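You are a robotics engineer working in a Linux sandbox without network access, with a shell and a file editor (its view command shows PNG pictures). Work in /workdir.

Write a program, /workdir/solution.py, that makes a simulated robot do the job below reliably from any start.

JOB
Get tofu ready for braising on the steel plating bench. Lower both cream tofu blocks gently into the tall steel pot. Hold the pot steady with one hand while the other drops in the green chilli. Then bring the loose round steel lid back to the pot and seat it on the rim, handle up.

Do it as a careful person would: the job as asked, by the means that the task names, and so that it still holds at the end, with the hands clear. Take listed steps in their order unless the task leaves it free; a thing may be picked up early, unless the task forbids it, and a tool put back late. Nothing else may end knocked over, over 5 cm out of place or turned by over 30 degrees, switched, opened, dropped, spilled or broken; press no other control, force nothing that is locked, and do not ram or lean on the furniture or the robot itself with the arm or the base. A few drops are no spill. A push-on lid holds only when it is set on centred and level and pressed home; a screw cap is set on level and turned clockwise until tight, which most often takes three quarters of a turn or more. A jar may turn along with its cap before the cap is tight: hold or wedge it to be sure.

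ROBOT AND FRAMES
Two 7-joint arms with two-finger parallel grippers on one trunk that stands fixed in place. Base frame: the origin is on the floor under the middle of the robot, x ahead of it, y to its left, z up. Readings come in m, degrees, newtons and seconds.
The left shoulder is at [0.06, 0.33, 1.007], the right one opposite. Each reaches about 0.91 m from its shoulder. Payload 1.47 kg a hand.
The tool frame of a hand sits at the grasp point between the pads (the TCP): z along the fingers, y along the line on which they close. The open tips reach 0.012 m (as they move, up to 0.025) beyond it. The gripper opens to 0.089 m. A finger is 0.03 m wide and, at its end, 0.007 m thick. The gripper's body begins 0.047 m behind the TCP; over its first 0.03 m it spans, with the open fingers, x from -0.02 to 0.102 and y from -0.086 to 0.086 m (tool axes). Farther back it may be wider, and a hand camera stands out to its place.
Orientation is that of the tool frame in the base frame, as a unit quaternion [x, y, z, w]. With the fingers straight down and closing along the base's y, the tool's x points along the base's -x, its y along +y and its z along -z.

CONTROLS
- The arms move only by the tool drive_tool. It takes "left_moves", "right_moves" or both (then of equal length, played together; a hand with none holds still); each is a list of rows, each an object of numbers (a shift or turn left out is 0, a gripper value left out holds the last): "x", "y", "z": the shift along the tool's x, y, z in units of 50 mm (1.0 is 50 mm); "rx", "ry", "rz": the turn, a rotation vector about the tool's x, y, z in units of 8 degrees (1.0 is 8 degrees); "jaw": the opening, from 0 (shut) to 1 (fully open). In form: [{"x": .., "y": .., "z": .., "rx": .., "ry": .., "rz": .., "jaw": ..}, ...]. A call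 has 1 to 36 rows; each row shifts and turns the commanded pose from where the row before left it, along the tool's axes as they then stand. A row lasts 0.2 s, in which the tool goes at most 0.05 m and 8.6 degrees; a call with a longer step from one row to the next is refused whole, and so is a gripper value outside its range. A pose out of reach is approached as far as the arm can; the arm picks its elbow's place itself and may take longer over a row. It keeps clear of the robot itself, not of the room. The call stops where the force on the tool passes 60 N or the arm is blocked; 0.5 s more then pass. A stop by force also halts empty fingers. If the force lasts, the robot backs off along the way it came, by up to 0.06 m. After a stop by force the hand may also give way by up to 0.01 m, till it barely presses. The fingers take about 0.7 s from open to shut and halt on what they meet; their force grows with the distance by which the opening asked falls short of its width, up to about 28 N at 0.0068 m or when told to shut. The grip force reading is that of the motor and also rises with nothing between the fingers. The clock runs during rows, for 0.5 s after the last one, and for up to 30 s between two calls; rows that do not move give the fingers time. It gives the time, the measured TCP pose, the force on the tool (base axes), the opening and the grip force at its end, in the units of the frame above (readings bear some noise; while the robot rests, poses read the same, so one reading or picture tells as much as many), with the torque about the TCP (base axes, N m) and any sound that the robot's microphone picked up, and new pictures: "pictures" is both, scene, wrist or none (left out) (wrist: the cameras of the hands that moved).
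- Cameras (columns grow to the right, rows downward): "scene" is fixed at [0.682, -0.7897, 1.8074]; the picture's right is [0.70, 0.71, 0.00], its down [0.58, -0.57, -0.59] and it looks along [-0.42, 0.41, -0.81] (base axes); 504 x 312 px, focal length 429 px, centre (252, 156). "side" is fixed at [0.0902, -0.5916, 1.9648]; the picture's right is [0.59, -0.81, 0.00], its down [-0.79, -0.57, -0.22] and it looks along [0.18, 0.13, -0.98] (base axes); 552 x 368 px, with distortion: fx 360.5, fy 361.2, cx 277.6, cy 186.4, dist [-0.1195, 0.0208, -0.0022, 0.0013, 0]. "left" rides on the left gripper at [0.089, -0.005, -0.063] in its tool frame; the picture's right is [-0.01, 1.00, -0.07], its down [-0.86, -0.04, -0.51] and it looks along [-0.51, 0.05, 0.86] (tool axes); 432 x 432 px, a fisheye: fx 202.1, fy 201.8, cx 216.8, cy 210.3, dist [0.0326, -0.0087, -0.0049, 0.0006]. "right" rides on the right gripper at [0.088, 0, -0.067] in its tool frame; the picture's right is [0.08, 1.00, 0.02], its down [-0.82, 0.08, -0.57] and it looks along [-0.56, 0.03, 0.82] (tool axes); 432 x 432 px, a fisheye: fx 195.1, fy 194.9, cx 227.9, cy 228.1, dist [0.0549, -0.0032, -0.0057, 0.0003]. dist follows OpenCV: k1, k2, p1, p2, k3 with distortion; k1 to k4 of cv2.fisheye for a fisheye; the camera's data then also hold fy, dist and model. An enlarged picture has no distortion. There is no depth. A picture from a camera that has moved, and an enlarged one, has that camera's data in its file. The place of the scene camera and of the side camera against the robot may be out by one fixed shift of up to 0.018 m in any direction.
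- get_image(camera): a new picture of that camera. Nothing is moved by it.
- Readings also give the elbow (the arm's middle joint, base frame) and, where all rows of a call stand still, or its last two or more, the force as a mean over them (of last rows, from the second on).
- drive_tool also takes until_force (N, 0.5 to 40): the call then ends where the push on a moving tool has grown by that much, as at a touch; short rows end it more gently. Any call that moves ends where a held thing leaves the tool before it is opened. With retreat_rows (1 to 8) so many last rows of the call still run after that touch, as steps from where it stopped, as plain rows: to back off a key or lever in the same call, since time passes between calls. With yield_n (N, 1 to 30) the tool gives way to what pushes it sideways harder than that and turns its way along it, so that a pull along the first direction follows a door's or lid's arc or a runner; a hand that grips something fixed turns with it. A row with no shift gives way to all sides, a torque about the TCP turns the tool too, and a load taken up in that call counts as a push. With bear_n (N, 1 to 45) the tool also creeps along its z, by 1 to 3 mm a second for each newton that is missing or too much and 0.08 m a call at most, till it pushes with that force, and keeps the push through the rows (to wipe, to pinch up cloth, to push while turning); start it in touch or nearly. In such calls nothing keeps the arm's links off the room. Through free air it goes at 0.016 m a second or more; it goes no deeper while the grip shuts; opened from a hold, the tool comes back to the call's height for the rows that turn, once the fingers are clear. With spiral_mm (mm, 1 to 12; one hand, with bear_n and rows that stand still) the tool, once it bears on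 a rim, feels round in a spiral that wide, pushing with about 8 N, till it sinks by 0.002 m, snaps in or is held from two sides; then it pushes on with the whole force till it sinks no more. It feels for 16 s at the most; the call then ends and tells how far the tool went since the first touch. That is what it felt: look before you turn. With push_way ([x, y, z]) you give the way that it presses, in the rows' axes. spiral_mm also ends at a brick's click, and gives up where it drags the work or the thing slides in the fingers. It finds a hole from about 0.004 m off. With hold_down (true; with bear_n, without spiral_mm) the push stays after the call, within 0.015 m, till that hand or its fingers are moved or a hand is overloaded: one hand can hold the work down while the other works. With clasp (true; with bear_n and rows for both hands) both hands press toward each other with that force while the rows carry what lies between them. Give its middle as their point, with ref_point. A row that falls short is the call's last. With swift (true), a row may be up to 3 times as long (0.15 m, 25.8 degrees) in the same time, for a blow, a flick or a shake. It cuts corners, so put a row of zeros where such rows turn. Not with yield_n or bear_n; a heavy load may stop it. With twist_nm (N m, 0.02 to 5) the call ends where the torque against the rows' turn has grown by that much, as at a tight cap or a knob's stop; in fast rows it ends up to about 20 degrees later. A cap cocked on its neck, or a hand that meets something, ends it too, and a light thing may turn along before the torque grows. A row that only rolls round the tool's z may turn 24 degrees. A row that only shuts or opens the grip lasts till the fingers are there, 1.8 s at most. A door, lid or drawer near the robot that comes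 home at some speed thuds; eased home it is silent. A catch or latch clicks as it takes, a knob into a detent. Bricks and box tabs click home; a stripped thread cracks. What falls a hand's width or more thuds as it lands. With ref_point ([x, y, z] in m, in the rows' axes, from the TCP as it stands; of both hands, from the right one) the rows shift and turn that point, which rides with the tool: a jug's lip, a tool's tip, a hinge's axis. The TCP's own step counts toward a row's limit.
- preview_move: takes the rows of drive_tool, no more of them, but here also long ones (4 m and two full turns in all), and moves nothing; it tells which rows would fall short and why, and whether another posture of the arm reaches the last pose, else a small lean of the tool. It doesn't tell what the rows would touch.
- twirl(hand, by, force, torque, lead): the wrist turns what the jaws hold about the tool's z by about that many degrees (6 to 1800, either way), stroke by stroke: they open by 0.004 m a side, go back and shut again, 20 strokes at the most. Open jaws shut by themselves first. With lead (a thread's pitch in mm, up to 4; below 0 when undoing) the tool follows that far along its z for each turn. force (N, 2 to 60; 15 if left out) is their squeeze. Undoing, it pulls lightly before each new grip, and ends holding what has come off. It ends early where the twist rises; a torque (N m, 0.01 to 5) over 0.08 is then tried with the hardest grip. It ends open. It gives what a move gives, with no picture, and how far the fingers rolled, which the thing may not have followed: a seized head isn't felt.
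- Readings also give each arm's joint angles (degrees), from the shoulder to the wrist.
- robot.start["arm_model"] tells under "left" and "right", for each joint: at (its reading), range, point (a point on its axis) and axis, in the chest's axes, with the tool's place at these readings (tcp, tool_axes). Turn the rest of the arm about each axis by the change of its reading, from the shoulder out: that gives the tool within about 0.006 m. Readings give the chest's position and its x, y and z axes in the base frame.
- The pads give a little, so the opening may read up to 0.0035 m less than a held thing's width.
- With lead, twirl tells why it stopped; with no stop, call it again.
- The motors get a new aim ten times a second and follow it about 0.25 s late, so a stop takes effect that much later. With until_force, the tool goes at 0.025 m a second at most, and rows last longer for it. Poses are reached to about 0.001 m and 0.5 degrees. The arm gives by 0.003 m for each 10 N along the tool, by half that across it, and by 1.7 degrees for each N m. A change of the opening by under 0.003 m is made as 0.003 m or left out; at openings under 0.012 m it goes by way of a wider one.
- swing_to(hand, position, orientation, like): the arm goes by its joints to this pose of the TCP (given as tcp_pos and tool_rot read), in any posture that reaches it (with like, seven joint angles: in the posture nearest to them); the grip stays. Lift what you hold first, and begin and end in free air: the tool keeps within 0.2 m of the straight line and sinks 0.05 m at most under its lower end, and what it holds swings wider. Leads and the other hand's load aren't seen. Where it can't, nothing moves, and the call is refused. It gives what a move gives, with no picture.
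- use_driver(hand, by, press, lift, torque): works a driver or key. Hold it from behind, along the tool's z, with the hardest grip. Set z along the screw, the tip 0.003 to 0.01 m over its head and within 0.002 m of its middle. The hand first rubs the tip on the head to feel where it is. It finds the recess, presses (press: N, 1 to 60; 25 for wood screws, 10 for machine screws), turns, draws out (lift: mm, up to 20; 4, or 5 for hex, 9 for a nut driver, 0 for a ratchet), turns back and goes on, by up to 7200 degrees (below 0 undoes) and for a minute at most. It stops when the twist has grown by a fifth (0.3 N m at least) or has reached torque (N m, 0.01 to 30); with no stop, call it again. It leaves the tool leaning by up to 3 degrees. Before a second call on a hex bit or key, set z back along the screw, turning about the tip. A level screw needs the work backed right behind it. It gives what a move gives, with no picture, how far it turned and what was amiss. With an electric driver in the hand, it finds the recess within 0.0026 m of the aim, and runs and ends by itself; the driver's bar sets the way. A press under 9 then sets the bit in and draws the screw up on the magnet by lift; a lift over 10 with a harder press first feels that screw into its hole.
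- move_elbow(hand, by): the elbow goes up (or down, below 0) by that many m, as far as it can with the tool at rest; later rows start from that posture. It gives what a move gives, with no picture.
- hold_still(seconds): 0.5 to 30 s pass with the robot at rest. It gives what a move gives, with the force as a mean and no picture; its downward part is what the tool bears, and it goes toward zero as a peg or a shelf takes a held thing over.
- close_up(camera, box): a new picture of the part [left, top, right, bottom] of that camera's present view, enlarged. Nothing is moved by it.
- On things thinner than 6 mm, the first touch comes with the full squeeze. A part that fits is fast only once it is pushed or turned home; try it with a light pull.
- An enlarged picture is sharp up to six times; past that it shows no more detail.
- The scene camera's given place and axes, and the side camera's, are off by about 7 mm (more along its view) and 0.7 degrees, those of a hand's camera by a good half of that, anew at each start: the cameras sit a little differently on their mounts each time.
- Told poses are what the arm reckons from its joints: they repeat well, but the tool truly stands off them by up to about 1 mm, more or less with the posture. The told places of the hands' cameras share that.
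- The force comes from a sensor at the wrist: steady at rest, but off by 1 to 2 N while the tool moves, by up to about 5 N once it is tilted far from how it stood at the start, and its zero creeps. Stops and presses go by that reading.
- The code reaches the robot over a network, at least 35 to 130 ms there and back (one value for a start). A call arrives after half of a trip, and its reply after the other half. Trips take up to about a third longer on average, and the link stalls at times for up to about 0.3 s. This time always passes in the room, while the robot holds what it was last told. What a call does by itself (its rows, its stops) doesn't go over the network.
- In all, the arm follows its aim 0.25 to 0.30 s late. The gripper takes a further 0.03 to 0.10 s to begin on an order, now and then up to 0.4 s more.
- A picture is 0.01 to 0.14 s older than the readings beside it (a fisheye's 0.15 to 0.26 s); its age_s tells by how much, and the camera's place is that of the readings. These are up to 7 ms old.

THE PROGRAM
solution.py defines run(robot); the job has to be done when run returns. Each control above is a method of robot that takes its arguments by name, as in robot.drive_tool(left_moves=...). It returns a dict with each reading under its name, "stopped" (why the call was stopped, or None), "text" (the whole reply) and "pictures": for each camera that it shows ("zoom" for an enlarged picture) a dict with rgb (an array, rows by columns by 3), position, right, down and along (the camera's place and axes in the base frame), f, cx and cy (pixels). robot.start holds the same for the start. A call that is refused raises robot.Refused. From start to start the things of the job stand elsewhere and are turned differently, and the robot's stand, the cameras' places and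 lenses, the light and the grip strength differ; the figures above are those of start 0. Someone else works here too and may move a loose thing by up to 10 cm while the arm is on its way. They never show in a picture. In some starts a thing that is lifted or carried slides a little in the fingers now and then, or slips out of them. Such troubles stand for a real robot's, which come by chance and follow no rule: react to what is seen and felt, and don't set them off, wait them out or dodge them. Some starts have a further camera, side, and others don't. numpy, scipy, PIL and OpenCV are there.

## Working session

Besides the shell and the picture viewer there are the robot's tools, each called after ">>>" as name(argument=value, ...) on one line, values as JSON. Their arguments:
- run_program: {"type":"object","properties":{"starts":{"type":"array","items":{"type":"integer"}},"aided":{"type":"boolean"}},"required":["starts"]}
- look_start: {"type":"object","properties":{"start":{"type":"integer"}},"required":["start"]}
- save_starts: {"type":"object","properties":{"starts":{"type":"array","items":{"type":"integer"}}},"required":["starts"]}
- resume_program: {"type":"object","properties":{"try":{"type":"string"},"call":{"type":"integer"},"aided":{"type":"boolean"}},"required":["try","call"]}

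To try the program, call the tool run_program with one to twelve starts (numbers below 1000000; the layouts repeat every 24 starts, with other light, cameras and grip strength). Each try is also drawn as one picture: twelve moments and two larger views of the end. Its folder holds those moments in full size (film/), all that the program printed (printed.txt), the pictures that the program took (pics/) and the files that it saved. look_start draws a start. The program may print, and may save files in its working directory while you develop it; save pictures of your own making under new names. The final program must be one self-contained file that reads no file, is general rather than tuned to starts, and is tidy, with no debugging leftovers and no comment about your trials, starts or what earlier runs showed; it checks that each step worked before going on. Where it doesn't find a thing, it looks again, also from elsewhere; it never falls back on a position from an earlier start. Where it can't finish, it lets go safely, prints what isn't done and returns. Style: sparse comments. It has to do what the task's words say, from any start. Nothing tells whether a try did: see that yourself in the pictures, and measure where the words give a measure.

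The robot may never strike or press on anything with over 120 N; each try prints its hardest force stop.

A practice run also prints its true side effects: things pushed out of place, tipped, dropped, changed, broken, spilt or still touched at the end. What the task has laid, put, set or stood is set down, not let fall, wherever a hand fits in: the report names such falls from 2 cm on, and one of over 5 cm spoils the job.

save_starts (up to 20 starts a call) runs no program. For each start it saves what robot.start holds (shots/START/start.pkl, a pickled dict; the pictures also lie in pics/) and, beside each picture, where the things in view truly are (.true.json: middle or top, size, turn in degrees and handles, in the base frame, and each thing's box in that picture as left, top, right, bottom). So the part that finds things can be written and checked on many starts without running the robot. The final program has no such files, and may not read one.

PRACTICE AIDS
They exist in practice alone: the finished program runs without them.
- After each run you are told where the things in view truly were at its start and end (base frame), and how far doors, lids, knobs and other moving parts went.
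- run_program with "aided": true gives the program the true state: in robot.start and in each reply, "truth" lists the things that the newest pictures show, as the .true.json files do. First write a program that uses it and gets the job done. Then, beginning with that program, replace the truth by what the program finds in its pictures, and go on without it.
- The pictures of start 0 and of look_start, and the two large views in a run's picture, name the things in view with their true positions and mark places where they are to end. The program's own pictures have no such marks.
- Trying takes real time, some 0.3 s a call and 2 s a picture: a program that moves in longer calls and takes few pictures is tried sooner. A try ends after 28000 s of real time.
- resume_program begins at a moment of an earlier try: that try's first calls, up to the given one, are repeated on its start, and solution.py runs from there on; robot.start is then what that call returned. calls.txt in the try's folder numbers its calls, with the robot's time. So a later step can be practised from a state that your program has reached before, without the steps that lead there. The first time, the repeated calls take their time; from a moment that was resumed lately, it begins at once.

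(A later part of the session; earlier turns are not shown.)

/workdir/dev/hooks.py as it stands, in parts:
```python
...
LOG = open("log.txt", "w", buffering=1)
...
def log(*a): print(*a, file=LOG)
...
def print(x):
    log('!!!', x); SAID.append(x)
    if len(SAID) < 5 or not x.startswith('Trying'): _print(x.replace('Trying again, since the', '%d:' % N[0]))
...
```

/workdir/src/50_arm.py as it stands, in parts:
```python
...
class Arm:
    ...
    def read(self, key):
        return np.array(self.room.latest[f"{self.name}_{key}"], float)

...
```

```bash
cd /workdir; cat dev/hooks.py; cat dev/build.sh; wc -l src/*.py
```

```text
# ---- dev hooks
import pickle, sys, time, traceback
LOG = open("log.txt", "w", buffering=1)
REC = dict(follows=[], snaps=[])
def log(*a): print(*a, file=LOG)
np.set_printoptions(precision=4, suppress=True, linewidth=200)
def _wrap(owner, name, before=None, after=None):
    f = owner[name] if isinstance(owner, dict) else getattr(owner, name)
    def g(*a, **k):
        x = before(*a, **k) if before else None
        r = f(*a, **k)
        if after: after(r, x, *a, **k)
        return r
    if isinstance(owner, dict): owner[name] = g
    else: setattr(owner, name, g)
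def _where(): return '/'.join(f.name for f in traceback.extract_stack()[:-2] if len(f.name) > 1 and f.name[0] not in '_<' and f.name != 'follow').split('run/')[-1].split('/', 1)[-1]
N = [0]
def _call(r, x, room, control, **k):
    N[0] += 1; REC['room'] = room
    h = k.get('hand') or ('left' if 'left_moves' in k else 'right' if 'right_moves' in k else None)
    if 'truth' in r and control == 'get_image':
        log('   truth', [(t['name'].split()[-1], t['centre'], t.get('top_z') or t.get('yaw')) for t in r['truth'] if t['name'] in ('tofu block', 'soup pot', 'tongs', 'chilli', 'pot lid')])
    for line in r.get('text', '').splitlines():
        if 'sound' in line.lower() or 'heard' in line.lower(): log('   SOUND', line[:100])
    if h:
        log('%d %.0fs %s %s%s F%s g%.1f/%.1f q%s %s' % (N[0], r['clock'], _where(), h[0], [round(v, 4) for v in r[h + '_tcp_pos']], r[h + '_ft_force'], 1000 * r[h + '_finger_gap'], r[h + '_finger_force'],
            [int(v) for v in r[h + '_joint angles']], (r['stopped'] or '').split('): ')[-1].split(';')[0].replace('the force on the tool changed by as much as was asked', 'TOUCH')))
_wrap(Room, 'call', None, _call)
_wrap(Arm, 'follow', lambda s, *a, **k: s.read('joint angles'), lambda r, q, s, path, *a, **k: r or REC['follows'].append((s.name, q, np.array(path), s.read('joint angles'))))
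def _snap(r, x, room, *a):
    log('   snap', len(REC['snaps']), _where())
    REC['snaps'].append(dict(where=_where(), tool=room.near.pose, gap=room.near.gap, load=room.near.load, mount=room.mount, height=room.height, truth=room.latest.get('truth'),
        things=[(type(t).__name__, dict(vars(t))) for t in room.things() + list(room.near.held) if isinstance(t, Thing)],
        pics=[dict(rgb=v.rgb, model=v.model, dist=v.dist, f=v.f[0], fy=v.f[1], cx=v.c[0] + .5, cy=v.c[1] + .5, position=v.told[0], right=v.told[1][:, 0], down=v.told[1][:, 1], along=v.told[1][:, 2]) for v in r]))
_wrap(Room, 'snap', None, _snap)
def _s(t, s): return '%s y%.0f%s =%.2f' % (t.foot, t.yaw, ' h%.0f' % (1000 * t.size[2]) if isinstance(t, Block) else '', s)
_wrap(globals(), 'find', None, lambda r, x, t, *a, **k: 'rise' in k or log('   find', t.NAME, ' | '.join(_s(*p) for p in r[:3])))
_wrap(globals(), 'fit', None, lambda r, x, t, *a, **k: _where().split('/')[-1] in ('find', 'pot_guesses', 'glance') or log('   fit', t.NAME, _s(*r), 'd', (1000 * (r[0].foot - t.foot)).round(1), 's%.3f' % r[0].scale))
_wrap(globals(), 'calibrate', None, lambda r, *a: log('   mount', (r * [1000, 1000, 1000, 57, 57, 57]).round(2)))
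_wrap(globals(), 'skewer', None, lambda r, *a: log('   skewer', np.array(r)))
_wrap(Arm, 'route', None, lambda r, *a: r is None and log('   NOROUTE'))
_print = print
SAID = []
def print(x):
    log('!!!', x); SAID.append(x)
    if len(SAID) < 5 or not x.startswith('Trying'): _print(x.replace('Trying again, since the', '%d:' % N[0]))
_run = run
def run(robot):
    try:
        _run(robot)
    except BaseException:
        log(traceback.format_exc()[-900:]); print(traceback.format_exc().splitlines()[-1])
    finally:
        room = REC.pop('room', None); REC['start'] = {k: v for k, v in robot.start.items() if k != 'pictures'}
        if room and room.bench: REC['bench'] = {k: v.astype('f4') if isinstance(v, np.ndarray) else v for k, v in vars(room.bench).items()}
        pickle.dump(REC, open('rec.pkl', 'wb')); log('cpu', time.process_time())
cd /workdir; cat src/*.py > solution.py
for f in "$@"; do cat dev/$f.py >> solution.py; done
python3 -m py_compile solution.py
  134 src/10_base.py
  136 src/15_hand.py
  166 src/20_view.py
  204 src/30_things.py
  168 src/40_find.py
  222 src/50_arm.py
  209 src/60_room.py
  133 src/70_grips.py
  150 src/72_tongs.py
  146 src/74_tofu.py
  148 src/76_chilli.py
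   43 src/78_lid.py
   16 src/90_run.py
 1875 total
```

```bash
cd /workdir; python3 - <<'E'
s=open('dev/hooks.py').read()
s=s.replace("def log(*a): print(*a, file=LOG)","def log(*a): LOG.write(' '.join(map(str, a)) + '\\n')")
open('dev/hooks.py','w').write(s)
E
bash dev/build.sh hooks; cat src/10_base.py src/15_hand.py
```

```text
"""Tofu into the pot, the chilli in while the pot is held, the lid on top.

The hand is too wide to reach the pot's floor with a block that lies flat, so each
block is first stood on its end and then taken by its thin sides.
"""
import collections
import contextlib
import functools
import heapq
import itertools
from dataclasses import dataclass, replace

import cv2
import numpy as np
from numpy.linalg import inv
from scipy import ndimage, optimize
from scipy.spatial.transform import Rotation

UP = np.array([0.0, 0.0, 1.0])


class Trouble(Exception):
    """A step went wrong in a way that a fresh look and another try may mend."""


class Dropped(Trouble):
    """What a hand held has left it."""


class Lost(Trouble):
    """A thing can't be seen anywhere near its last place."""


def norm(v):
    return np.sqrt(np.einsum("...i,...i", v, v))


def unit(v):
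    return v / np.maximum(norm(v)[..., None], 1e-12)


def heading(yaw):
    a = np.radians(yaw)
    return np.stack([np.cos(a), np.sin(a), np.zeros_like(a)], axis=-1)


def azimuth(v):
    return np.degrees(np.arctan2(v[..., 1], v[..., 0]))


def wrap(angle, period=360):
    return (angle + period / 2) % period - period / 2


def at_height(p, z):
    return np.array([p[0], p[1], z])


def turn(rotvec):
    return Rotation.from_rotvec(rotvec).as_matrix()


def rotvec(R):
    return Rotation.from_matrix(R).as_rotvec()


def pointing_down(yaw, tilt=0.0, roll=0.0):
    """Tool axes with the camera's side toward yaw; a positive tilt lifts that side."""
    angles = np.stack(np.broadcast_arrays(yaw, np.negative(tilt), np.add(roll, 180)), -1)
    return Rotation.from_euler("ZYX", angles, degrees=True).as_matrix()


def frame(p=(0, 0, 0), R=np.eye(3)):
    p = np.asarray(p, float)
    T = np.zeros(np.broadcast_shapes(p.shape[:-1], R.shape[:-2]) + (4, 4))
    T[..., :3, :3], T[..., :3, 3], T[..., 3, 3] = R, p, 1
    return T


def raised(T, by):
    return frame(by * UP) @ T


def carried(T, points):
    return points @ T[..., :3, :3].swapaxes(-1, -2) + T[..., None, :3, 3]


def straight(start, goal, step):
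    twist = rotvec(start[:3, :3].T @ goal[:3, :3])
    shift = goal[:3, 3] - start[:3, 3]
    share = np.linspace(0, 1, int(max(norm(shift), 0.2 * norm(twist)) / step) + 2)[1:, None]
    return frame(start[:3, 3] + share * shift, start[:3, :3] @ turn(share * twist))


def xyz(x, y, z):
    return np.stack(np.broadcast_arrays(x, y, z), -1).astype(float)


def choices(*values):
    """Every combination, as one array for each list of values."""
    return [a.ravel() for a in np.meshgrid(*values, indexing="ij")]


def ranked(cost, penalty, batch=120):
    """(total, index) by rising cost plus penalty; penalties are worked out only as far as needed."""
    order, ready = [k for k in np.argsort(cost) if np.isfinite(cost[k])], []
    for start in range(0, len(order), batch):
        some = np.array(order[start:start + batch])
        while ready and ready[0][0] <= cost[some[0]] + 0.05:
            yield heapq.heappop(ready)
        for total, k in zip(cost[some] + penalty(some), some):
            if np.isfinite(total):
                heapq.heappush(ready, (total, k))
    yield from sorted(ready)


def few(options, count, purpose):
    options = list(itertools.islice(options, count))
    if not options:
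        raise Trouble(f"there is no room to {purpose}")
    return options


def in_turn(*penalties):
    """The sum of penalties, each asked only about what the earlier ones let pass."""
    def total(some):
        sums = np.zeros(len(some))
        for penalty in penalties:
            open_ = np.isfinite(sums)
            if open_.any():
                sums[open_] += penalty(some[open_])
        return sums
    return total


# ---------------------------------------------------------------- the robot's shape

def tip_reach(gap):
    """How far the fingertips stand beyond the TCP at this opening."""
    return np.sqrt(0.055**2 - (gap / 2 - 0.009)**2) - 0.030


def hand_boxes(gap):
    """The hand as boxes in tool axes: pads, fingers, knuckles, body, then camera and fittings."""
    g, tip = gap / 2, tip_reach(gap)
    knuckle = 0.057 + 0.35 * gap
    boxes = []
    for side in (1, -1):
        for x, y, z in [(0.016, (g, g + 0.007), (tip - 0.042, tip)),
                        (0.010, (g, g + 0.015), (tip - 0.056, tip - 0.008)),
                        (0.014, (g, knuckle), (-0.090, tip - 0.050))]:
            y = sorted(side * np.array(y))
            boxes.append(([-x, y[0], z[0]], [x, y[1], z[1]]))
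    boxes += [([-0.034, -0.054, -0.160], [0.034, 0.054, -0.048]),
              ([0.072, -0.021, -0.108], [0.113, 0.021, -0.062]),
              ([0.034, -0.008, -0.142], [0.098, 0.008, -0.100]),
              ([-0.059, -0.022, -0.127], [-0.034, 0.022, -0.084]),
              ([-0.042, -0.057, -0.185], [0.042, 0.042, -0.160])]
    return np.array(boxes)


@functools.lru_cache(maxsize=None)
def hand_points(gap):
    points = []
    for low, high in hand_boxes(gap):
        counts = np.maximum(np.round((high - low) / (0.009 if high[2] > 0 else 0.022)).astype(int) + 1, 2)
        grid = np.stack(choices(*map(np.linspace, low, high, counts)), -1)
        points.append(grid[box_distance(grid, low, high) > -1e-6])
    return np.vstack(points)


def box_distance(points, low, high):
    d = np.maximum(low - points, points - high)
    return norm(np.maximum(d, 0)) + np.minimum(d.max(-1), 0)


class Chain:
    """An arm's joints, for many postures at once."""
    STRETCH = 0.649
    BALLS = np.array([0.045] * 3 + [0.05] * 2 + [0.055] * 6 + [0.07] * 7)

    def __init__(self, start, hand):
        model = start["arm_model"][hand]
        chest, axes = np.array(start["chest position"]), np.array(start["chest axes"])
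        self.at, (self.low, self.high) = np.radians(model["at"]), np.radians(model["range"]).T
        self.points, self.axes = chest + np.array(model["point"]) @ axes, unit(np.array(model["axis"]) @ axes)
        self.tool = frame(chest + np.array(model["tcp"]) @ axes, turn(rotvec((np.array(model["tool_axes"]) @ axes).T)))
        self.shoulder = self.points[0]
        self.outward = np.sign(self.shoulder[1])

    def forward(self, q):
        T, points, axes = np.tile(np.eye(4), (len(q), 1, 1)), [], []
        for point, axis, angle in zip(self.points, self.axes, (q - self.at).T):
            points.append(T[:, :3, :3] @ point + T[:, :3, 3])
            axes.append(T[:, :3, :3] @ axis)
            R = turn(np.outer(angle, axis))
            T = T @ frame(point - R @ point, R)
        return T @ self.tool, np.stack(points, 1), np.stack(axes, 1)

    def improve(self, q, poses, pull=0.0):
        """One step toward the poses; pull draws the elbow up. Also gives the miss before the step."""
        T, points, axes = self.forward(q)
        miss = np.c_[poses[:, :3, 3] - T[:, :3, 3], 0.25 * rotvec(poses[:, :3, :3] @ T[:, :3, :3].swapaxes(1, 2))]
        Jt = np.concatenate([np.cross(axes, T[:, None, :3, 3] - points), 0.25 * axes], axis=2)
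        J, drift = Jt.swapaxes(1, 2), (-pull * q * [0, 0, 0.6, 0, 0.1, 0, 0])[..., None]
        step = (drift + Jt @ np.linalg.solve(J @ Jt + 1e-4 * np.eye(6), miss[..., None] - J @ drift))[..., 0]
        return q + step * np.minimum(1, 0.4 / (np.abs(step).max(1, keepdims=True) + 1e-9)), norm(miss)

    def solve(self, poses):
        """Postures with the elbow up for these poses, and by how much each misses."""
        q = np.tile([0, 0.1, 0, 1.4, 0, 1.3, 0], (len(poses), 1))
        q[:, 0] = np.radians(azimuth(poses[:, :3, 3] - 0.25 * poses[:, :3, 2] - self.shoulder)) * self.axes[0, 2]
        T, _, axes = self.forward(q)
        q[:, 6] = (rotvec(poses[:, :3, :3] @ T[:, :3, :3].swapaxes(1, 2)) * axes[:, 6]).sum(1)
        for i in range(23):
            q, miss = self.improve(q, poses, i < 16)
            q[:, 6] = wrap(q[:, 6], 2 * np.pi)
        return q, miss

    def track(self, q, path):
        """The postures along a path that begins at q, or None if the arm can't follow it."""
        postures = [q[None]]
        for pose in path[:, None]:
            q = postures[-1]
            for _ in range(6):
                q, miss = self.improve(q, pose)
                if miss < 0.001:
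                    break
            if miss > 0.001 or (q < self.low + 0.03).any() or (q > self.high - 0.03).any():
                return None
            postures.append(q)
        return np.vstack(postures[1:])

    def strain(self, q, miss):
        """0 for an easy posture, more near a limit, infinite where the arm can't."""
        slack = np.degrees(np.minimum(q - self.low, self.high - q).min(1))
        spare = self.STRETCH - norm(self.forward(q)[1][:, 5] - self.shoulder)
        cramp = np.clip(np.abs(q[:, 4]) - 1.0, 0, None)
        return np.where(miss < 0.001, tight(slack, 4, 35) / 2 + tight(spare, 0.004, 0.04) / 2 + cramp, np.inf)

    def balls(self, q):
        """Centres of the balls that cover wrist, forearm, upper arm and column."""
        T, points, axes = self.forward(q)
        shoulder, elbow, wrist = points[:, 0], points[:, 3], points[:, 5]
        out = 0.04 * self.outward * axes[:, 5]
        centres = [T[:, :3, 3] - d * T[:, :3, 2] for d in (0.19, 0.23, 0.27)] + [wrist, wrist + out]
        centres += [elbow + t * (wrist - elbow) + side for t in (0.25, 0.5, 0.75) for side in (0, out)]
        centres += [shoulder + t * (elbow - shoulder) for t in (0.33, 0.66, 1)]
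        centres += [shoulder + s * 0.03 * axes[:, 1] for s in (1, -1)] + [shoulder - d * UP for d in (0.08, 0.16)]
        return np.stack(centres, 1)


def tight(room, least, ample):
    """A penalty that is 0 with ample room, 2 with the least that will do, and infinite below that."""
    return np.where(room >= least, 2 * np.clip((ample - room) / (ample - least), 0, 1)**2, np.inf)


@dataclass
class ArmShape:
    """An arm as an obstacle for the other one, with the margin that the robot keeps."""
    pose: np.ndarray
    gap: float
    centres: np.ndarray

    def distance(self, points):
        local = carried(inv(self.pose), points)
        parts = [box_distance(local, low, high) for low, high in hand_boxes(self.gap)]
        parts += [norm(points - centre) - radius for centre, radius in zip(self.centres, Chain.BALLS)]
        return np.min(parts, axis=0) - 0.015
```

```bash
cd /workdir; cat src/50_arm.py src/60_room.py
```

```text
# ---------------------------------------------------------------- moving an arm

class Arm:
    """One arm: where it may go among the things of the room, and going there."""

    def __init__(self, room, name):
        self.room, self.name = room, name
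        self.chain = Chain(room.robot.start, name)
        self.held, self.load, self.origin, self.other = {}, None, None, None
        self.failed = []

    def read(self, key):
        return np.array(self.room.latest[f"{self.name}_{key}"], float)

    @property
    def pose(self):
        return frame(self.read("tcp_pos"), Rotation.from_quat(self.read("tool_rot")).as_matrix())

    @property
    def joints(self):
        return np.radians(self.read("joint angles"))

    @property
    def gap(self):
        return float(np.clip(self.read("finger_gap"), 0, 0.089))

    def take(self, *things):
        self.held = {thing: inv(self.pose) @ thing.pose for thing in things}
        self.load = carried(inv(self.pose), np.vstack([thing.body() for thing in things]))

    def leave(self):
        """Notes that what the hand held now lies below it."""
        for thing, relative in self.held.items():
            now = self.pose @ relative
            thing.foot, thing.yaw = at_height(now[:3, 3], self.room.height), azimuth(now[:3, 0])
        self.held, self.load = {}, None

    def grips_something(self):
        return self.gap > 0.002 and self.read("finger_force") > 0.7

    def check_grip(self):
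        if not self.grips_something():
            self.leave()
            raise Dropped(f"the {self.name} hand is empty")

    def shape(self, pose=None, gap=None):
        if pose is None:
            return ArmShape(self.pose, self.gap, self.chain.balls(self.joints[None])[0])
        return ArmShape(pose, gap, self.chain.balls(self.chain.solve(pose[None])[0])[0])

    def obstacles(self, *skip):
        return [thing for thing in self.room.things() if thing not in skip] + [self.other.shape()]

    def hand_room(self, poses, gap, obstacles, load=None):
        """The least distance of the hand and its load from the obstacles and the bench, at each pose."""
        local = hand_points(round(gap, 3))
        points = carried(poses, local if load is None else np.vstack([local, load]))
        room = np.min([norm(points[..., :2] - self.chain.shoulder[:2]) - 0.09, norm(points[..., :2]) - 0.06], axis=0)
        for thing in obstacles:
            near = thing.distance(carried(poses, -0.08 * UP[None]))[:, 0] < (0.2 if load is None else 0.35)
            room[near] = np.minimum(room[near], thing.distance(points[near]))
        slim = np.r_[local[:, 2] > -0.02, np.ones(points.shape[1] - len(local), bool)]
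        return (np.minimum(room, points[..., 2] - self.room.height + 0.02 * slim) - 0.002 * ~slim).min(1)

    def arm_room(self, q, obstacles):
        centres = self.chain.balls(q)[:, :-4]
        room = [thing.distance(centres) for thing in obstacles] + [centres[..., 2] - self.room.height]
        return (np.min(room, axis=0) - Chain.BALLS[:-4]).min(1)

    def penalty(self, poses, gap, obstacles, lift=0.05, load=None):
        """How awkward each pose is, together with the pose that much above it."""
        def posture(some, by):
            q, miss = self.chain.solve(raised(poses[some], by))
            return (self.chain.strain(q, miss) + tight(self.arm_room(q, obstacles), 0.008, 0.04)) / 2

        again = sum((norm((poses - pose)[:, :3, 3]) < 0.07) & (np.abs(poses - pose).max((1, 2)) < 0.15) for pose in self.failed)
        return again + in_turn(lambda some: tight(self.hand_room(poses[some], gap, obstacles, load), 0.002, 0.02),
                               lambda some: posture(some, 0), lambda some: posture(some, lift))(np.arange(len(poses)))

    def route(self, start, joints, goal, gap, step=0.045):
        """Poses, one for each row, that lead up, across and down to goal."""
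        centre, obstacles = at_height(self.chain.shoulder, 0), self.obstacles()
        a, b = start[:3, 3] - centre, goal[:3, 3] - centre
        change = Rotation.from_matrix(goal[:3, :3] @ start[:3, :3].T).as_quat()
        short = wrap(2 * np.arctan2(change[2], change[3]), 2 * np.pi)
        ends = self.hand_room(np.stack([start, goal]), gap, obstacles, self.load) - 0.003
        tops = np.r_[max(a[2], b[2]) + np.arange(0, 0.33, 0.04), (a[2] + b[2]) / 2, min(a[2], b[2])]
        shapes = [(0, 1, 0.02), (0.2, 1, 0.02), (0, 0.8, 0.02), (0.3, 0.7, 0.015), (0, 1, 0.008), (0.4, 0.6, 0.008)]
        for (first, last, margin), top, spin in itertools.product(shapes, tops, [short, short - np.copysign(2 * np.pi, short)]):
            lean = rotvec(start[:3, :3].T @ turn(-spin * UP) @ goal[:3, :3])
            share, z, need = [], [], []
            for s0, s1, z0, z1, room in [(0, first, a[2], top, ends[0]), (first, last, top, top, margin),
                                         (last, 1, top, b[2], ends[1])]:
                n = int(np.ceil(max(np.hypot((s1 - s0) * 1.1 * norm((b - a)[:2]), z1 - z0) / step,
                                    (s1 - s0) * np.degrees(np.hypot(spin, norm(lean))) / 7.5)))
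                share, z = np.r_[share, np.linspace(s0, s1, n + 1)[1:]], np.r_[z, np.linspace(z0, z1, n + 1)[1:]]
                need += [min(room, margin)] * n
            radius = norm(a[:2]) + share * (norm(b[:2]) - norm(a[:2]))
            way = heading(azimuth(a) + share * wrap(azimuth(b) - azimuth(a)))
            path = frame(centre + radius[:, None] * way + np.outer(z, UP),
                         turn(np.outer(share * spin, UP)) @ start[:3, :3] @ turn(np.outer(share, lean)))
            if (self.hand_room(path, gap, obstacles, self.load) < need).any():
                continue
            q = self.chain.track(joints, path)
            if q is not None and self.arm_room(q, obstacles).min() > 0:
                return path
        return None

    def follow(self, path, gap=None, **options):
        """Drives through the poses; True if a touch ended it."""
        rows, last = [], self.pose
        for pose in path:
            step = inv(last) @ pose
            twist = rotvec(step[:3, :3])
            n = int(max(norm(step[:3, 3]) / 0.049, np.degrees(norm(twist)) / 8.4)) + 1
            for i in range(n):
                values = np.r_[step[:3, 3] @ turn(twist * i / n) / 0.05, np.degrees(twist) / 8] / n
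                rows.append(dict(zip(("x", "y", "z", "rx", "ry", "rz"), values.tolist())))
            last = pose
        if gap is not None:
            rows[0]["jaw"] = min(gap / 0.089, 1)
        for first in range(0, len(rows), 36):
            stopped = self.room.call("drive_tool", **{f"{self.name}_moves": rows[first:first + 36]}, **options)["stopped"]
            if stopped and "left the tool" in stopped:
                self.leave()
                raise Dropped(f"the {self.name} hand lost what it held")
            if stopped and "as was asked" not in stopped:
                raise Trouble(stopped)
            if stopped:
                return True
        return False

    def miss(self, goal):
        step = inv(self.pose) @ goal
        return norm(step[:3, 3]) + 0.1 * norm(rotvec(step[:3, :3]))

    def move(self, goal, step=0.03, **options):
        """Goes straight to goal; True if a touch ended it."""
        touched = self.follow(straight(self.pose, goal, step), **options)
        if not touched and self.miss(goal) > 0.015:
            raise Trouble(f"the {self.name} arm fell short")
        return touched

    def feel(self, goal, force):
        """Creeps toward goal; True if something pushes back before it gets there."""
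        rest = self.read("ft_force")
        for _ in range(5):
            if not self.move(goal, 0.004, until_force=force):
                return False
            if norm(self.read("ft_force") - rest) > 0.6 * force:
                break
        return True

    def jaw(self, *gaps):
        self.room.call("drive_tool", **{f"{self.name}_moves": [{"jaw": min(gap / 0.089, 1)} for gap in gaps]})

    def swing(self, goal, joints=None):
        """Goes by the joints, as a rule into the posture with the elbow up; only for free air."""
        like = np.degrees(self.chain.solve(goal[None])[0][0] if joints is None else joints)
        try:
            self.room.call("swing_to", hand=self.name, position=goal[:3, 3].tolist(), like=like.tolist(),
                           orientation=Rotation.from_matrix(goal[:3, :3]).as_quat().tolist())
        except self.room.robot.Refused:
            return False
        return self.miss(goal) < 0.01

    def travel(self, *goals, gap=None, step=None):
        """Goes to the first of the goals to which there is a way, and gives its number."""
        step = step or (0.025 if self.held else 0.045)
        if self.miss(goals[0]) < 0.002:
            self.follow(goals[:1], gap)
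            return 0
        for attempt in range(2):
            for k, goal in enumerate(goals):
                path = self.route(self.pose, self.joints, goal, max(self.gap, gap or 0), step)
                if path is not None:
                    self.follow(path, gap)
                    if self.miss(goal) < 0.008:
                        return k
            if self.held or attempt:
                break
            self.unwind(goals[0])
        self.failed += goals
        raise Trouble(f"the {self.name} arm found no way")

    def high_poses(self, near):
        """Poses in free air above near, the most alike first."""
        inward, upright = choices(np.arange(0, 0.3, 0.04), [0, 0.5, 1])
        way = unit(at_height(near[:3, 3] - self.chain.shoulder, 0))
        poses = frame(at_height(near[:3, 3], self.room.height + 0.36) - np.outer(inward, way),
                      turn(np.outer(upright, np.cross(near[:3, 2], -UP))) @ near[:3, :3])
        found = ranked(5 * inward + upright / 2, lambda some: self.penalty(poses[some], self.gap, self.obstacles(), 0))
        return [poses[k] for _, k in found]

    def unwind(self, goal):
        """Rises into free air and there takes a posture from which goal is easy to reach."""
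        here = self.pose
        top = self.room.height + 0.36
        if here[2, 3] < top - 0.03:
            lifts = raised(here, np.arange(0.02, top - here[2, 3], 0.02)[:, None])
            self.follow([*lifts[self.chain.solve(lifts)[1] < 0.001], *self.high_poses(here)[:1]] or lifts)
        if self.pose[2, 3] < top - 0.08:
            return
        for pose in self.high_poses(goal)[:10]:
            back = self.chain.track(self.chain.solve(goal[None])[0][0], straight(goal, pose, 0.02))
            if back is not None and self.route(pose, back[-1], goal, self.gap) is not None and self.swing(pose, back[-1]):
                return

    @property
    def rest(self):
        return frame(self.chain.shoulder + [0.27, 0, 0.24], pointing_down(10 * self.chain.outward))

    def park(self):
        if self.miss(self.rest) > 0.01 and not (self.pose[2, 3] > self.room.height + 0.33 and self.swing(self.rest)):
            self.travel(self.rest)

    def withdraw(self, opening):
        self.jaw(opening)
        self.move(self.pose @ frame(-0.06 * UP), 0.015)
        self.park()


# ---------------------------------------------------------------- keeping track of the room

class Room:
    """What the robot knows of the bench and the things on it. The near hand's camera does the looking."""

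    def __init__(self, robot):
        self.robot, self.latest = robot, robot.start
        self.near, self.far = Arm(self, "right"), Arm(self, "left")
        self.near.other, self.far.other = self.far, self.near
        self.mount = np.zeros(6)
        self.height = self.bench = self.pot = self.lid = self.chilli = self.tongs = None
        self.blocks = []

    def call(self, control, **arguments):
        self.latest = {**self.latest, **getattr(self.robot, control)(**arguments)}
        return self.latest

    def things(self):
        return [thing for thing in (self.bench, self.pot, self.lid, self.chilli, self.tongs, *self.blocks)
                if thing and thing not in self.near.held]

    def cover(self, thing):
        """What may hide a thing from the camera."""
        return None if thing is self.pot or thing.foot[2] > self.height + 0.1 else self.pot

    def snap(self, target, half):
        """The whole picture, and an enlarged one of what lies within half of target."""
        arm = self.near
        self.call("hold_still", seconds=0.5)
        wide = View(self.call("get_image", camera=arm.name)["pictures"][arm.name], arm.pose, arm.gap, arm.load)
        size = len(wide.rgb)
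        reach = int(min(wide.f[0] * np.arctan2(half, norm(target - wide.position)), 0.34 * size))
        u, v = np.clip(wide.project(target), reach, size - reach).astype(int).tolist()
        zoom = self.call("close_up", camera=arm.name, box=[u - reach, v - reach, u + reach, v + reach])["pictures"]["zoom"]
        return [wide.correct(self.mount), View(zoom, arm.pose, arm.gap, arm.load).correct(self.mount)]

    def lookouts(self, target, above, yaw, tilt):
        """Poses from which the camera looks down on target, the best first. A load stays over the bare bench."""
        arm = self.near
        outward = azimuth(target - arm.chain.shoulder)
        yaws, tilts, back, aside = choices(outward + np.arange(-150, 151, 15), [0, 15, 30, 45], np.arange(0, 0.33, 0.03),
                                           [0.03, 0.06, 0.09] if arm.held else [0])
        R = pointing_down(yaws, tilts)
        eyes = at_height(target, self.height + above) - np.outer(back, heading(outward)) - aside[:, None] * heading(yaws)
        poses = frame(eyes - R @ [0.088, 0, -0.065], R)
        sight = np.einsum("ni,nij->nj", unit(target - eyes), R)
        cost = 12 * back + np.abs(wrap(yaws - yaw)) / 120 + np.abs(tilts - tilt) / 40
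        cost[(sight[:, 0] < -0.55) | (sight[:, 0] > 0.15) | (np.abs(sight[:, 1]) > 0.5)] = np.inf
        if arm.held:
            cost += tight(norm((poses[:, :3, 3] - target)[:, :2]), 0.11, 0.15) + tight(self.bench.room(poses[:, :3, 3]), 0, 0.08)
        obstacles = arm.obstacles()
        found = ranked(cost, in_turn(
            lambda some: tight(arm.hand_room(poses[some], arm.gap, obstacles, arm.load), 0.025, 0.04),
            lambda some: arm.penalty(poses[some], arm.gap, obstacles, 0, arm.load)))
        return (poses[k] for _, k in found)

    def look(self, target, above=0.32, half=0.16, yaw=None):
        arm = self.near
        yaw = azimuth(arm.pose[:3, 1]) + 90 if yaw is None else yaw
        poses = few(self.lookouts(target, above, yaw, 15), 16, "look from")[::3]
        if not arm.held and abs(arm.joints[2]) > 0.9:
            arm.unwind(poses[0])
        arm.travel(*poses)
        return self.snap(target, half)

    def survey(self):
        """Finds the pot in the first pictures, then looks along the bench on both sides of it."""
        hands = {arm.name: arm.pose for arm in (self.near, self.far)}
        guesses = pot_guesses([View(picture, hands.get(name)) for name, picture in self.robot.start["pictures"].items()])
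        safe = min(pose[2, 3] for pose in hands.values()) - 0.42
        for _ in range(4):
            guess = guesses[0]
            self.near, self.far = sorted((self.near, self.far), key=lambda arm: norm(arm.chain.shoulder - guess.foot))
            self.height = max(guess.foot[2], min(safe, guess.foot[2] + 0.04))
            self.far.park()
            views = self.sweep(guess.foot)
            found = [pair for z in np.arange(-0.075, 0.08, 0.015)
                     for pair in find(Pot(), views[::2], guess.foot + z * UP, 0.2, count=1, rise=0.006)]
            pot, score = max(found, key=lambda pair: pair[1])
            if score < 0.25:
                guesses.append(guesses.pop(0))
                continue
            self.pot, self.height, guesses[0] = pot, pot.foot[2], pot
            if self.take_stock(views):
                break
        if self.bench is None:
            raise Lost("the pot is nowhere to be seen")

    def sweep(self, centre):
        views = []
        for along, yaw, tilt in [(-0.3, 20, 30), (-0.15, 100, 0), (0, -110, 30), (0.15, -30, 0), (0.3, 70, 15)]:
            target = at_height(centre - self.near.chain.outward * along * heading(azimuth(centre) + 90), self.height)
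            poses = self.lookouts(target, 0.46, azimuth(target - self.near.chain.shoulder) + yaw, tilt)
            if any(self.near.swing(pose) for pose in itertools.islice(poses, 4)):
                views += self.snap(target, 0.36)
        self.mount = calibrate(views)
        return [view.correct(self.mount) for view in views]

    def take_stock(self, views):
        """Finds every thing, checks each from close by and measures the bench. False if something moved meanwhile."""
        tongs, score = find(Tongs(), views, self.pot.foot, 0.62, self.pot, 2)[0]
        self.tongs = tongs if score > Tongs.SURE else None
        close = {}
        self.blocks = self.seek(Block(), 2, views, close)
        self.chilli, = self.seek(Chilli(), 1, views, close)
        self.lid, = self.seek(Lid(), 1, views, close)
        close[self.pot] = self.locate(self.pot)
        steady = all(self.agrees(thing, views) for thing in close) and all(self.agrees(self.pot, [view]) for view in views[::2])
        views += [view for pair in close.values() for view in pair]
        self.mount = calibrate(views)
        views = [view.correct(self.mount) for view in views]
        small = [thing for thing in (self.chilli, self.tongs, *self.blocks) if thing]
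        self.bench = Bench(views, self.pot, self.lid, small)
        self.touch_bench()
        for thing in (self.pot, self.lid, *small):
            thing.foot = at_height(thing.foot, self.height)
            its_views, cover = close.get(thing, views)[1:], self.cover(thing)
            sized = fit(thing, its_views, cover, grow=0.02)[0]
            vars(thing).update(vars(sized if abs(sized.scale - 1) > 0.025 else fit(thing, its_views, cover)[0]))
        return steady

    def agrees(self, thing, views, share=0.4, within=0.008):
        """Whether the pictures show a thing where it is believed to be."""
        seen, score = fit(thing, views, self.cover(thing), shift=0.002)
        return score > share * thing.SURE and norm(seen.foot - thing.foot) < within

    def seek(self, kind, count, views, close):
        """So many things of a kind; close gets the pictures that bore each out."""
        found, outward = [], azimuth(self.pot.foot - self.near.chain.shoulder)
        places = [(guess.foot, 0.32, 0.13) for guess, _ in find(kind, views, self.pot.foot, 0.6, self.pot, 6)[:count + 4]]
        places += [(at_height(self.near.chain.shoulder + 0.48 * heading(outward + aside), self.height), 0.42, 0.28)
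                   for aside in (20, -20, 45, -45, 70, -70, 0)]
        for place, above, half in places:
            pair = self.look(place, above, half + 0.03, azimuth(place - self.near.chain.shoulder) + 50 * (-1)**len(close))
            fresh = [thing for thing, score in find(kind, pair[1:], place, half, self.pot)
                     if score > kind.SURE and all(norm(thing.foot - other.foot) > 0.035 for other in found)]
            if fresh:
                found.append(min(fresh, key=lambda thing: norm(thing.foot - place)))
                close[found[-1]] = pair
            if len(found) == count:
                return found
        raise Lost(f"a {kind.NAME} is nowhere to be seen")

    def spots(self, centre, half, room, skip=()):
        """Places on the bench with that much free room around them."""
        spots = level_grid(at_height(centre, self.height), half, 0.025).reshape(-1, 3)
        spots = spots[self.free(spots, skip) >= room]
        return spots[np.argsort(norm(spots - centre))]

    def free(self, points, skip=()):
        loose = [thing.distance(points) for thing in self.things() if thing is not self.bench and thing not in skip]
        return np.min([self.bench.room(points), *loose], axis=0)

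    def touch_bench(self):
        arm = self.near
        centre = (self.pot.foot + self.blocks[0].foot + self.blocks[1].foot) / 3
        spots = self.spots(centre, 0.35, 0.04)
        k, yaw = choices(np.arange(len(spots)), np.arange(0, 360, 30))
        poses = frame(spots[k] + tip_reach(0.02) * UP, pointing_down(yaw))
        cost = 4 * norm(spots[k] - centre) + tight(self.free(spots[k]), 0.04, 0.07)
        for _, best in ranked(cost, lambda some: arm.penalty(poses[some], 0.02, arm.obstacles())):
            arm.travel(raised(poses[best], 0.05), gap=0.02)
            arm.move(raised(poses[best], 0.015))
            touched = arm.feel(raised(poses[best], -0.015), 4)
            height = arm.pose[2, 3] - tip_reach(0.02)
            arm.move(raised(poses[best], 0.05))
            if touched and abs(height - self.height) < 0.01:
                self.height = height
            return

    def locate(self, thing, yaw=None):
        """Looks at a thing afresh and notes where it is now. Gives the pictures that showed it."""
        outward = azimuth(thing.foot - self.near.chain.shoulder)
        half = 0.13
        for way in (yaw, outward + 60, outward - 60, outward, outward + 110):
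            before = thing.foot
            above = 0.39 if self.near.held else 0.32 if self.cover(thing) and half < 0.2 else 0.44
            views = self.look(thing.middle, above, half + 0.04, way)
            if not self.spot(thing, views[1:], half):
                half = min(half + 0.12, 0.4)
            elif norm(thing.foot - before) < 0.04 and half < 0.2:
                self.glance(views[0], thing)
                return views
            else:
                half = 0.13
        raise Lost(f"the {thing.NAME} is nowhere to be seen")

    def spot(self, thing, views, half):
        """Moves a thing to where the pictures show it; False if they don't."""
        twins = [block for block in self.blocks if block is not thing] if isinstance(thing, Block) else []
        for found, score in find(thing, views, thing.foot, half, self.cover(thing), 2):
            on_bench = self.bench is None or self.bench.room(found.foot) > 0 or norm(found.foot - thing.foot) < 0.13
            if score > thing.SURE and on_bench and all(norm(found.foot - twin.foot) > 0.03 for twin in twins):
                vars(thing).update(vars(found), yaw=thing.yaw + wrap(found.yaw - thing.yaw, thing.PERIOD))
                return True
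        return False

    def glance(self, view, *known):
        """Notices other things that are plainly no longer where they were; True if there are any."""
        moved = False
        for thing in self.things():
            if thing in known or thing is self.bench or norm((thing.foot - view.position)[:2]) > 0.33:
                continue
            before, shown = thing.foot, view.sees(thing.place(thing.outline()[:, :3]), self.cover(thing))
            if shown.mean() > 0.7 and not self.agrees(thing, [view], 0.7, 0.025) and self.spot(thing, [view], 0.13):
                moved |= norm(thing.foot - before) > 0.02
        return moved
```

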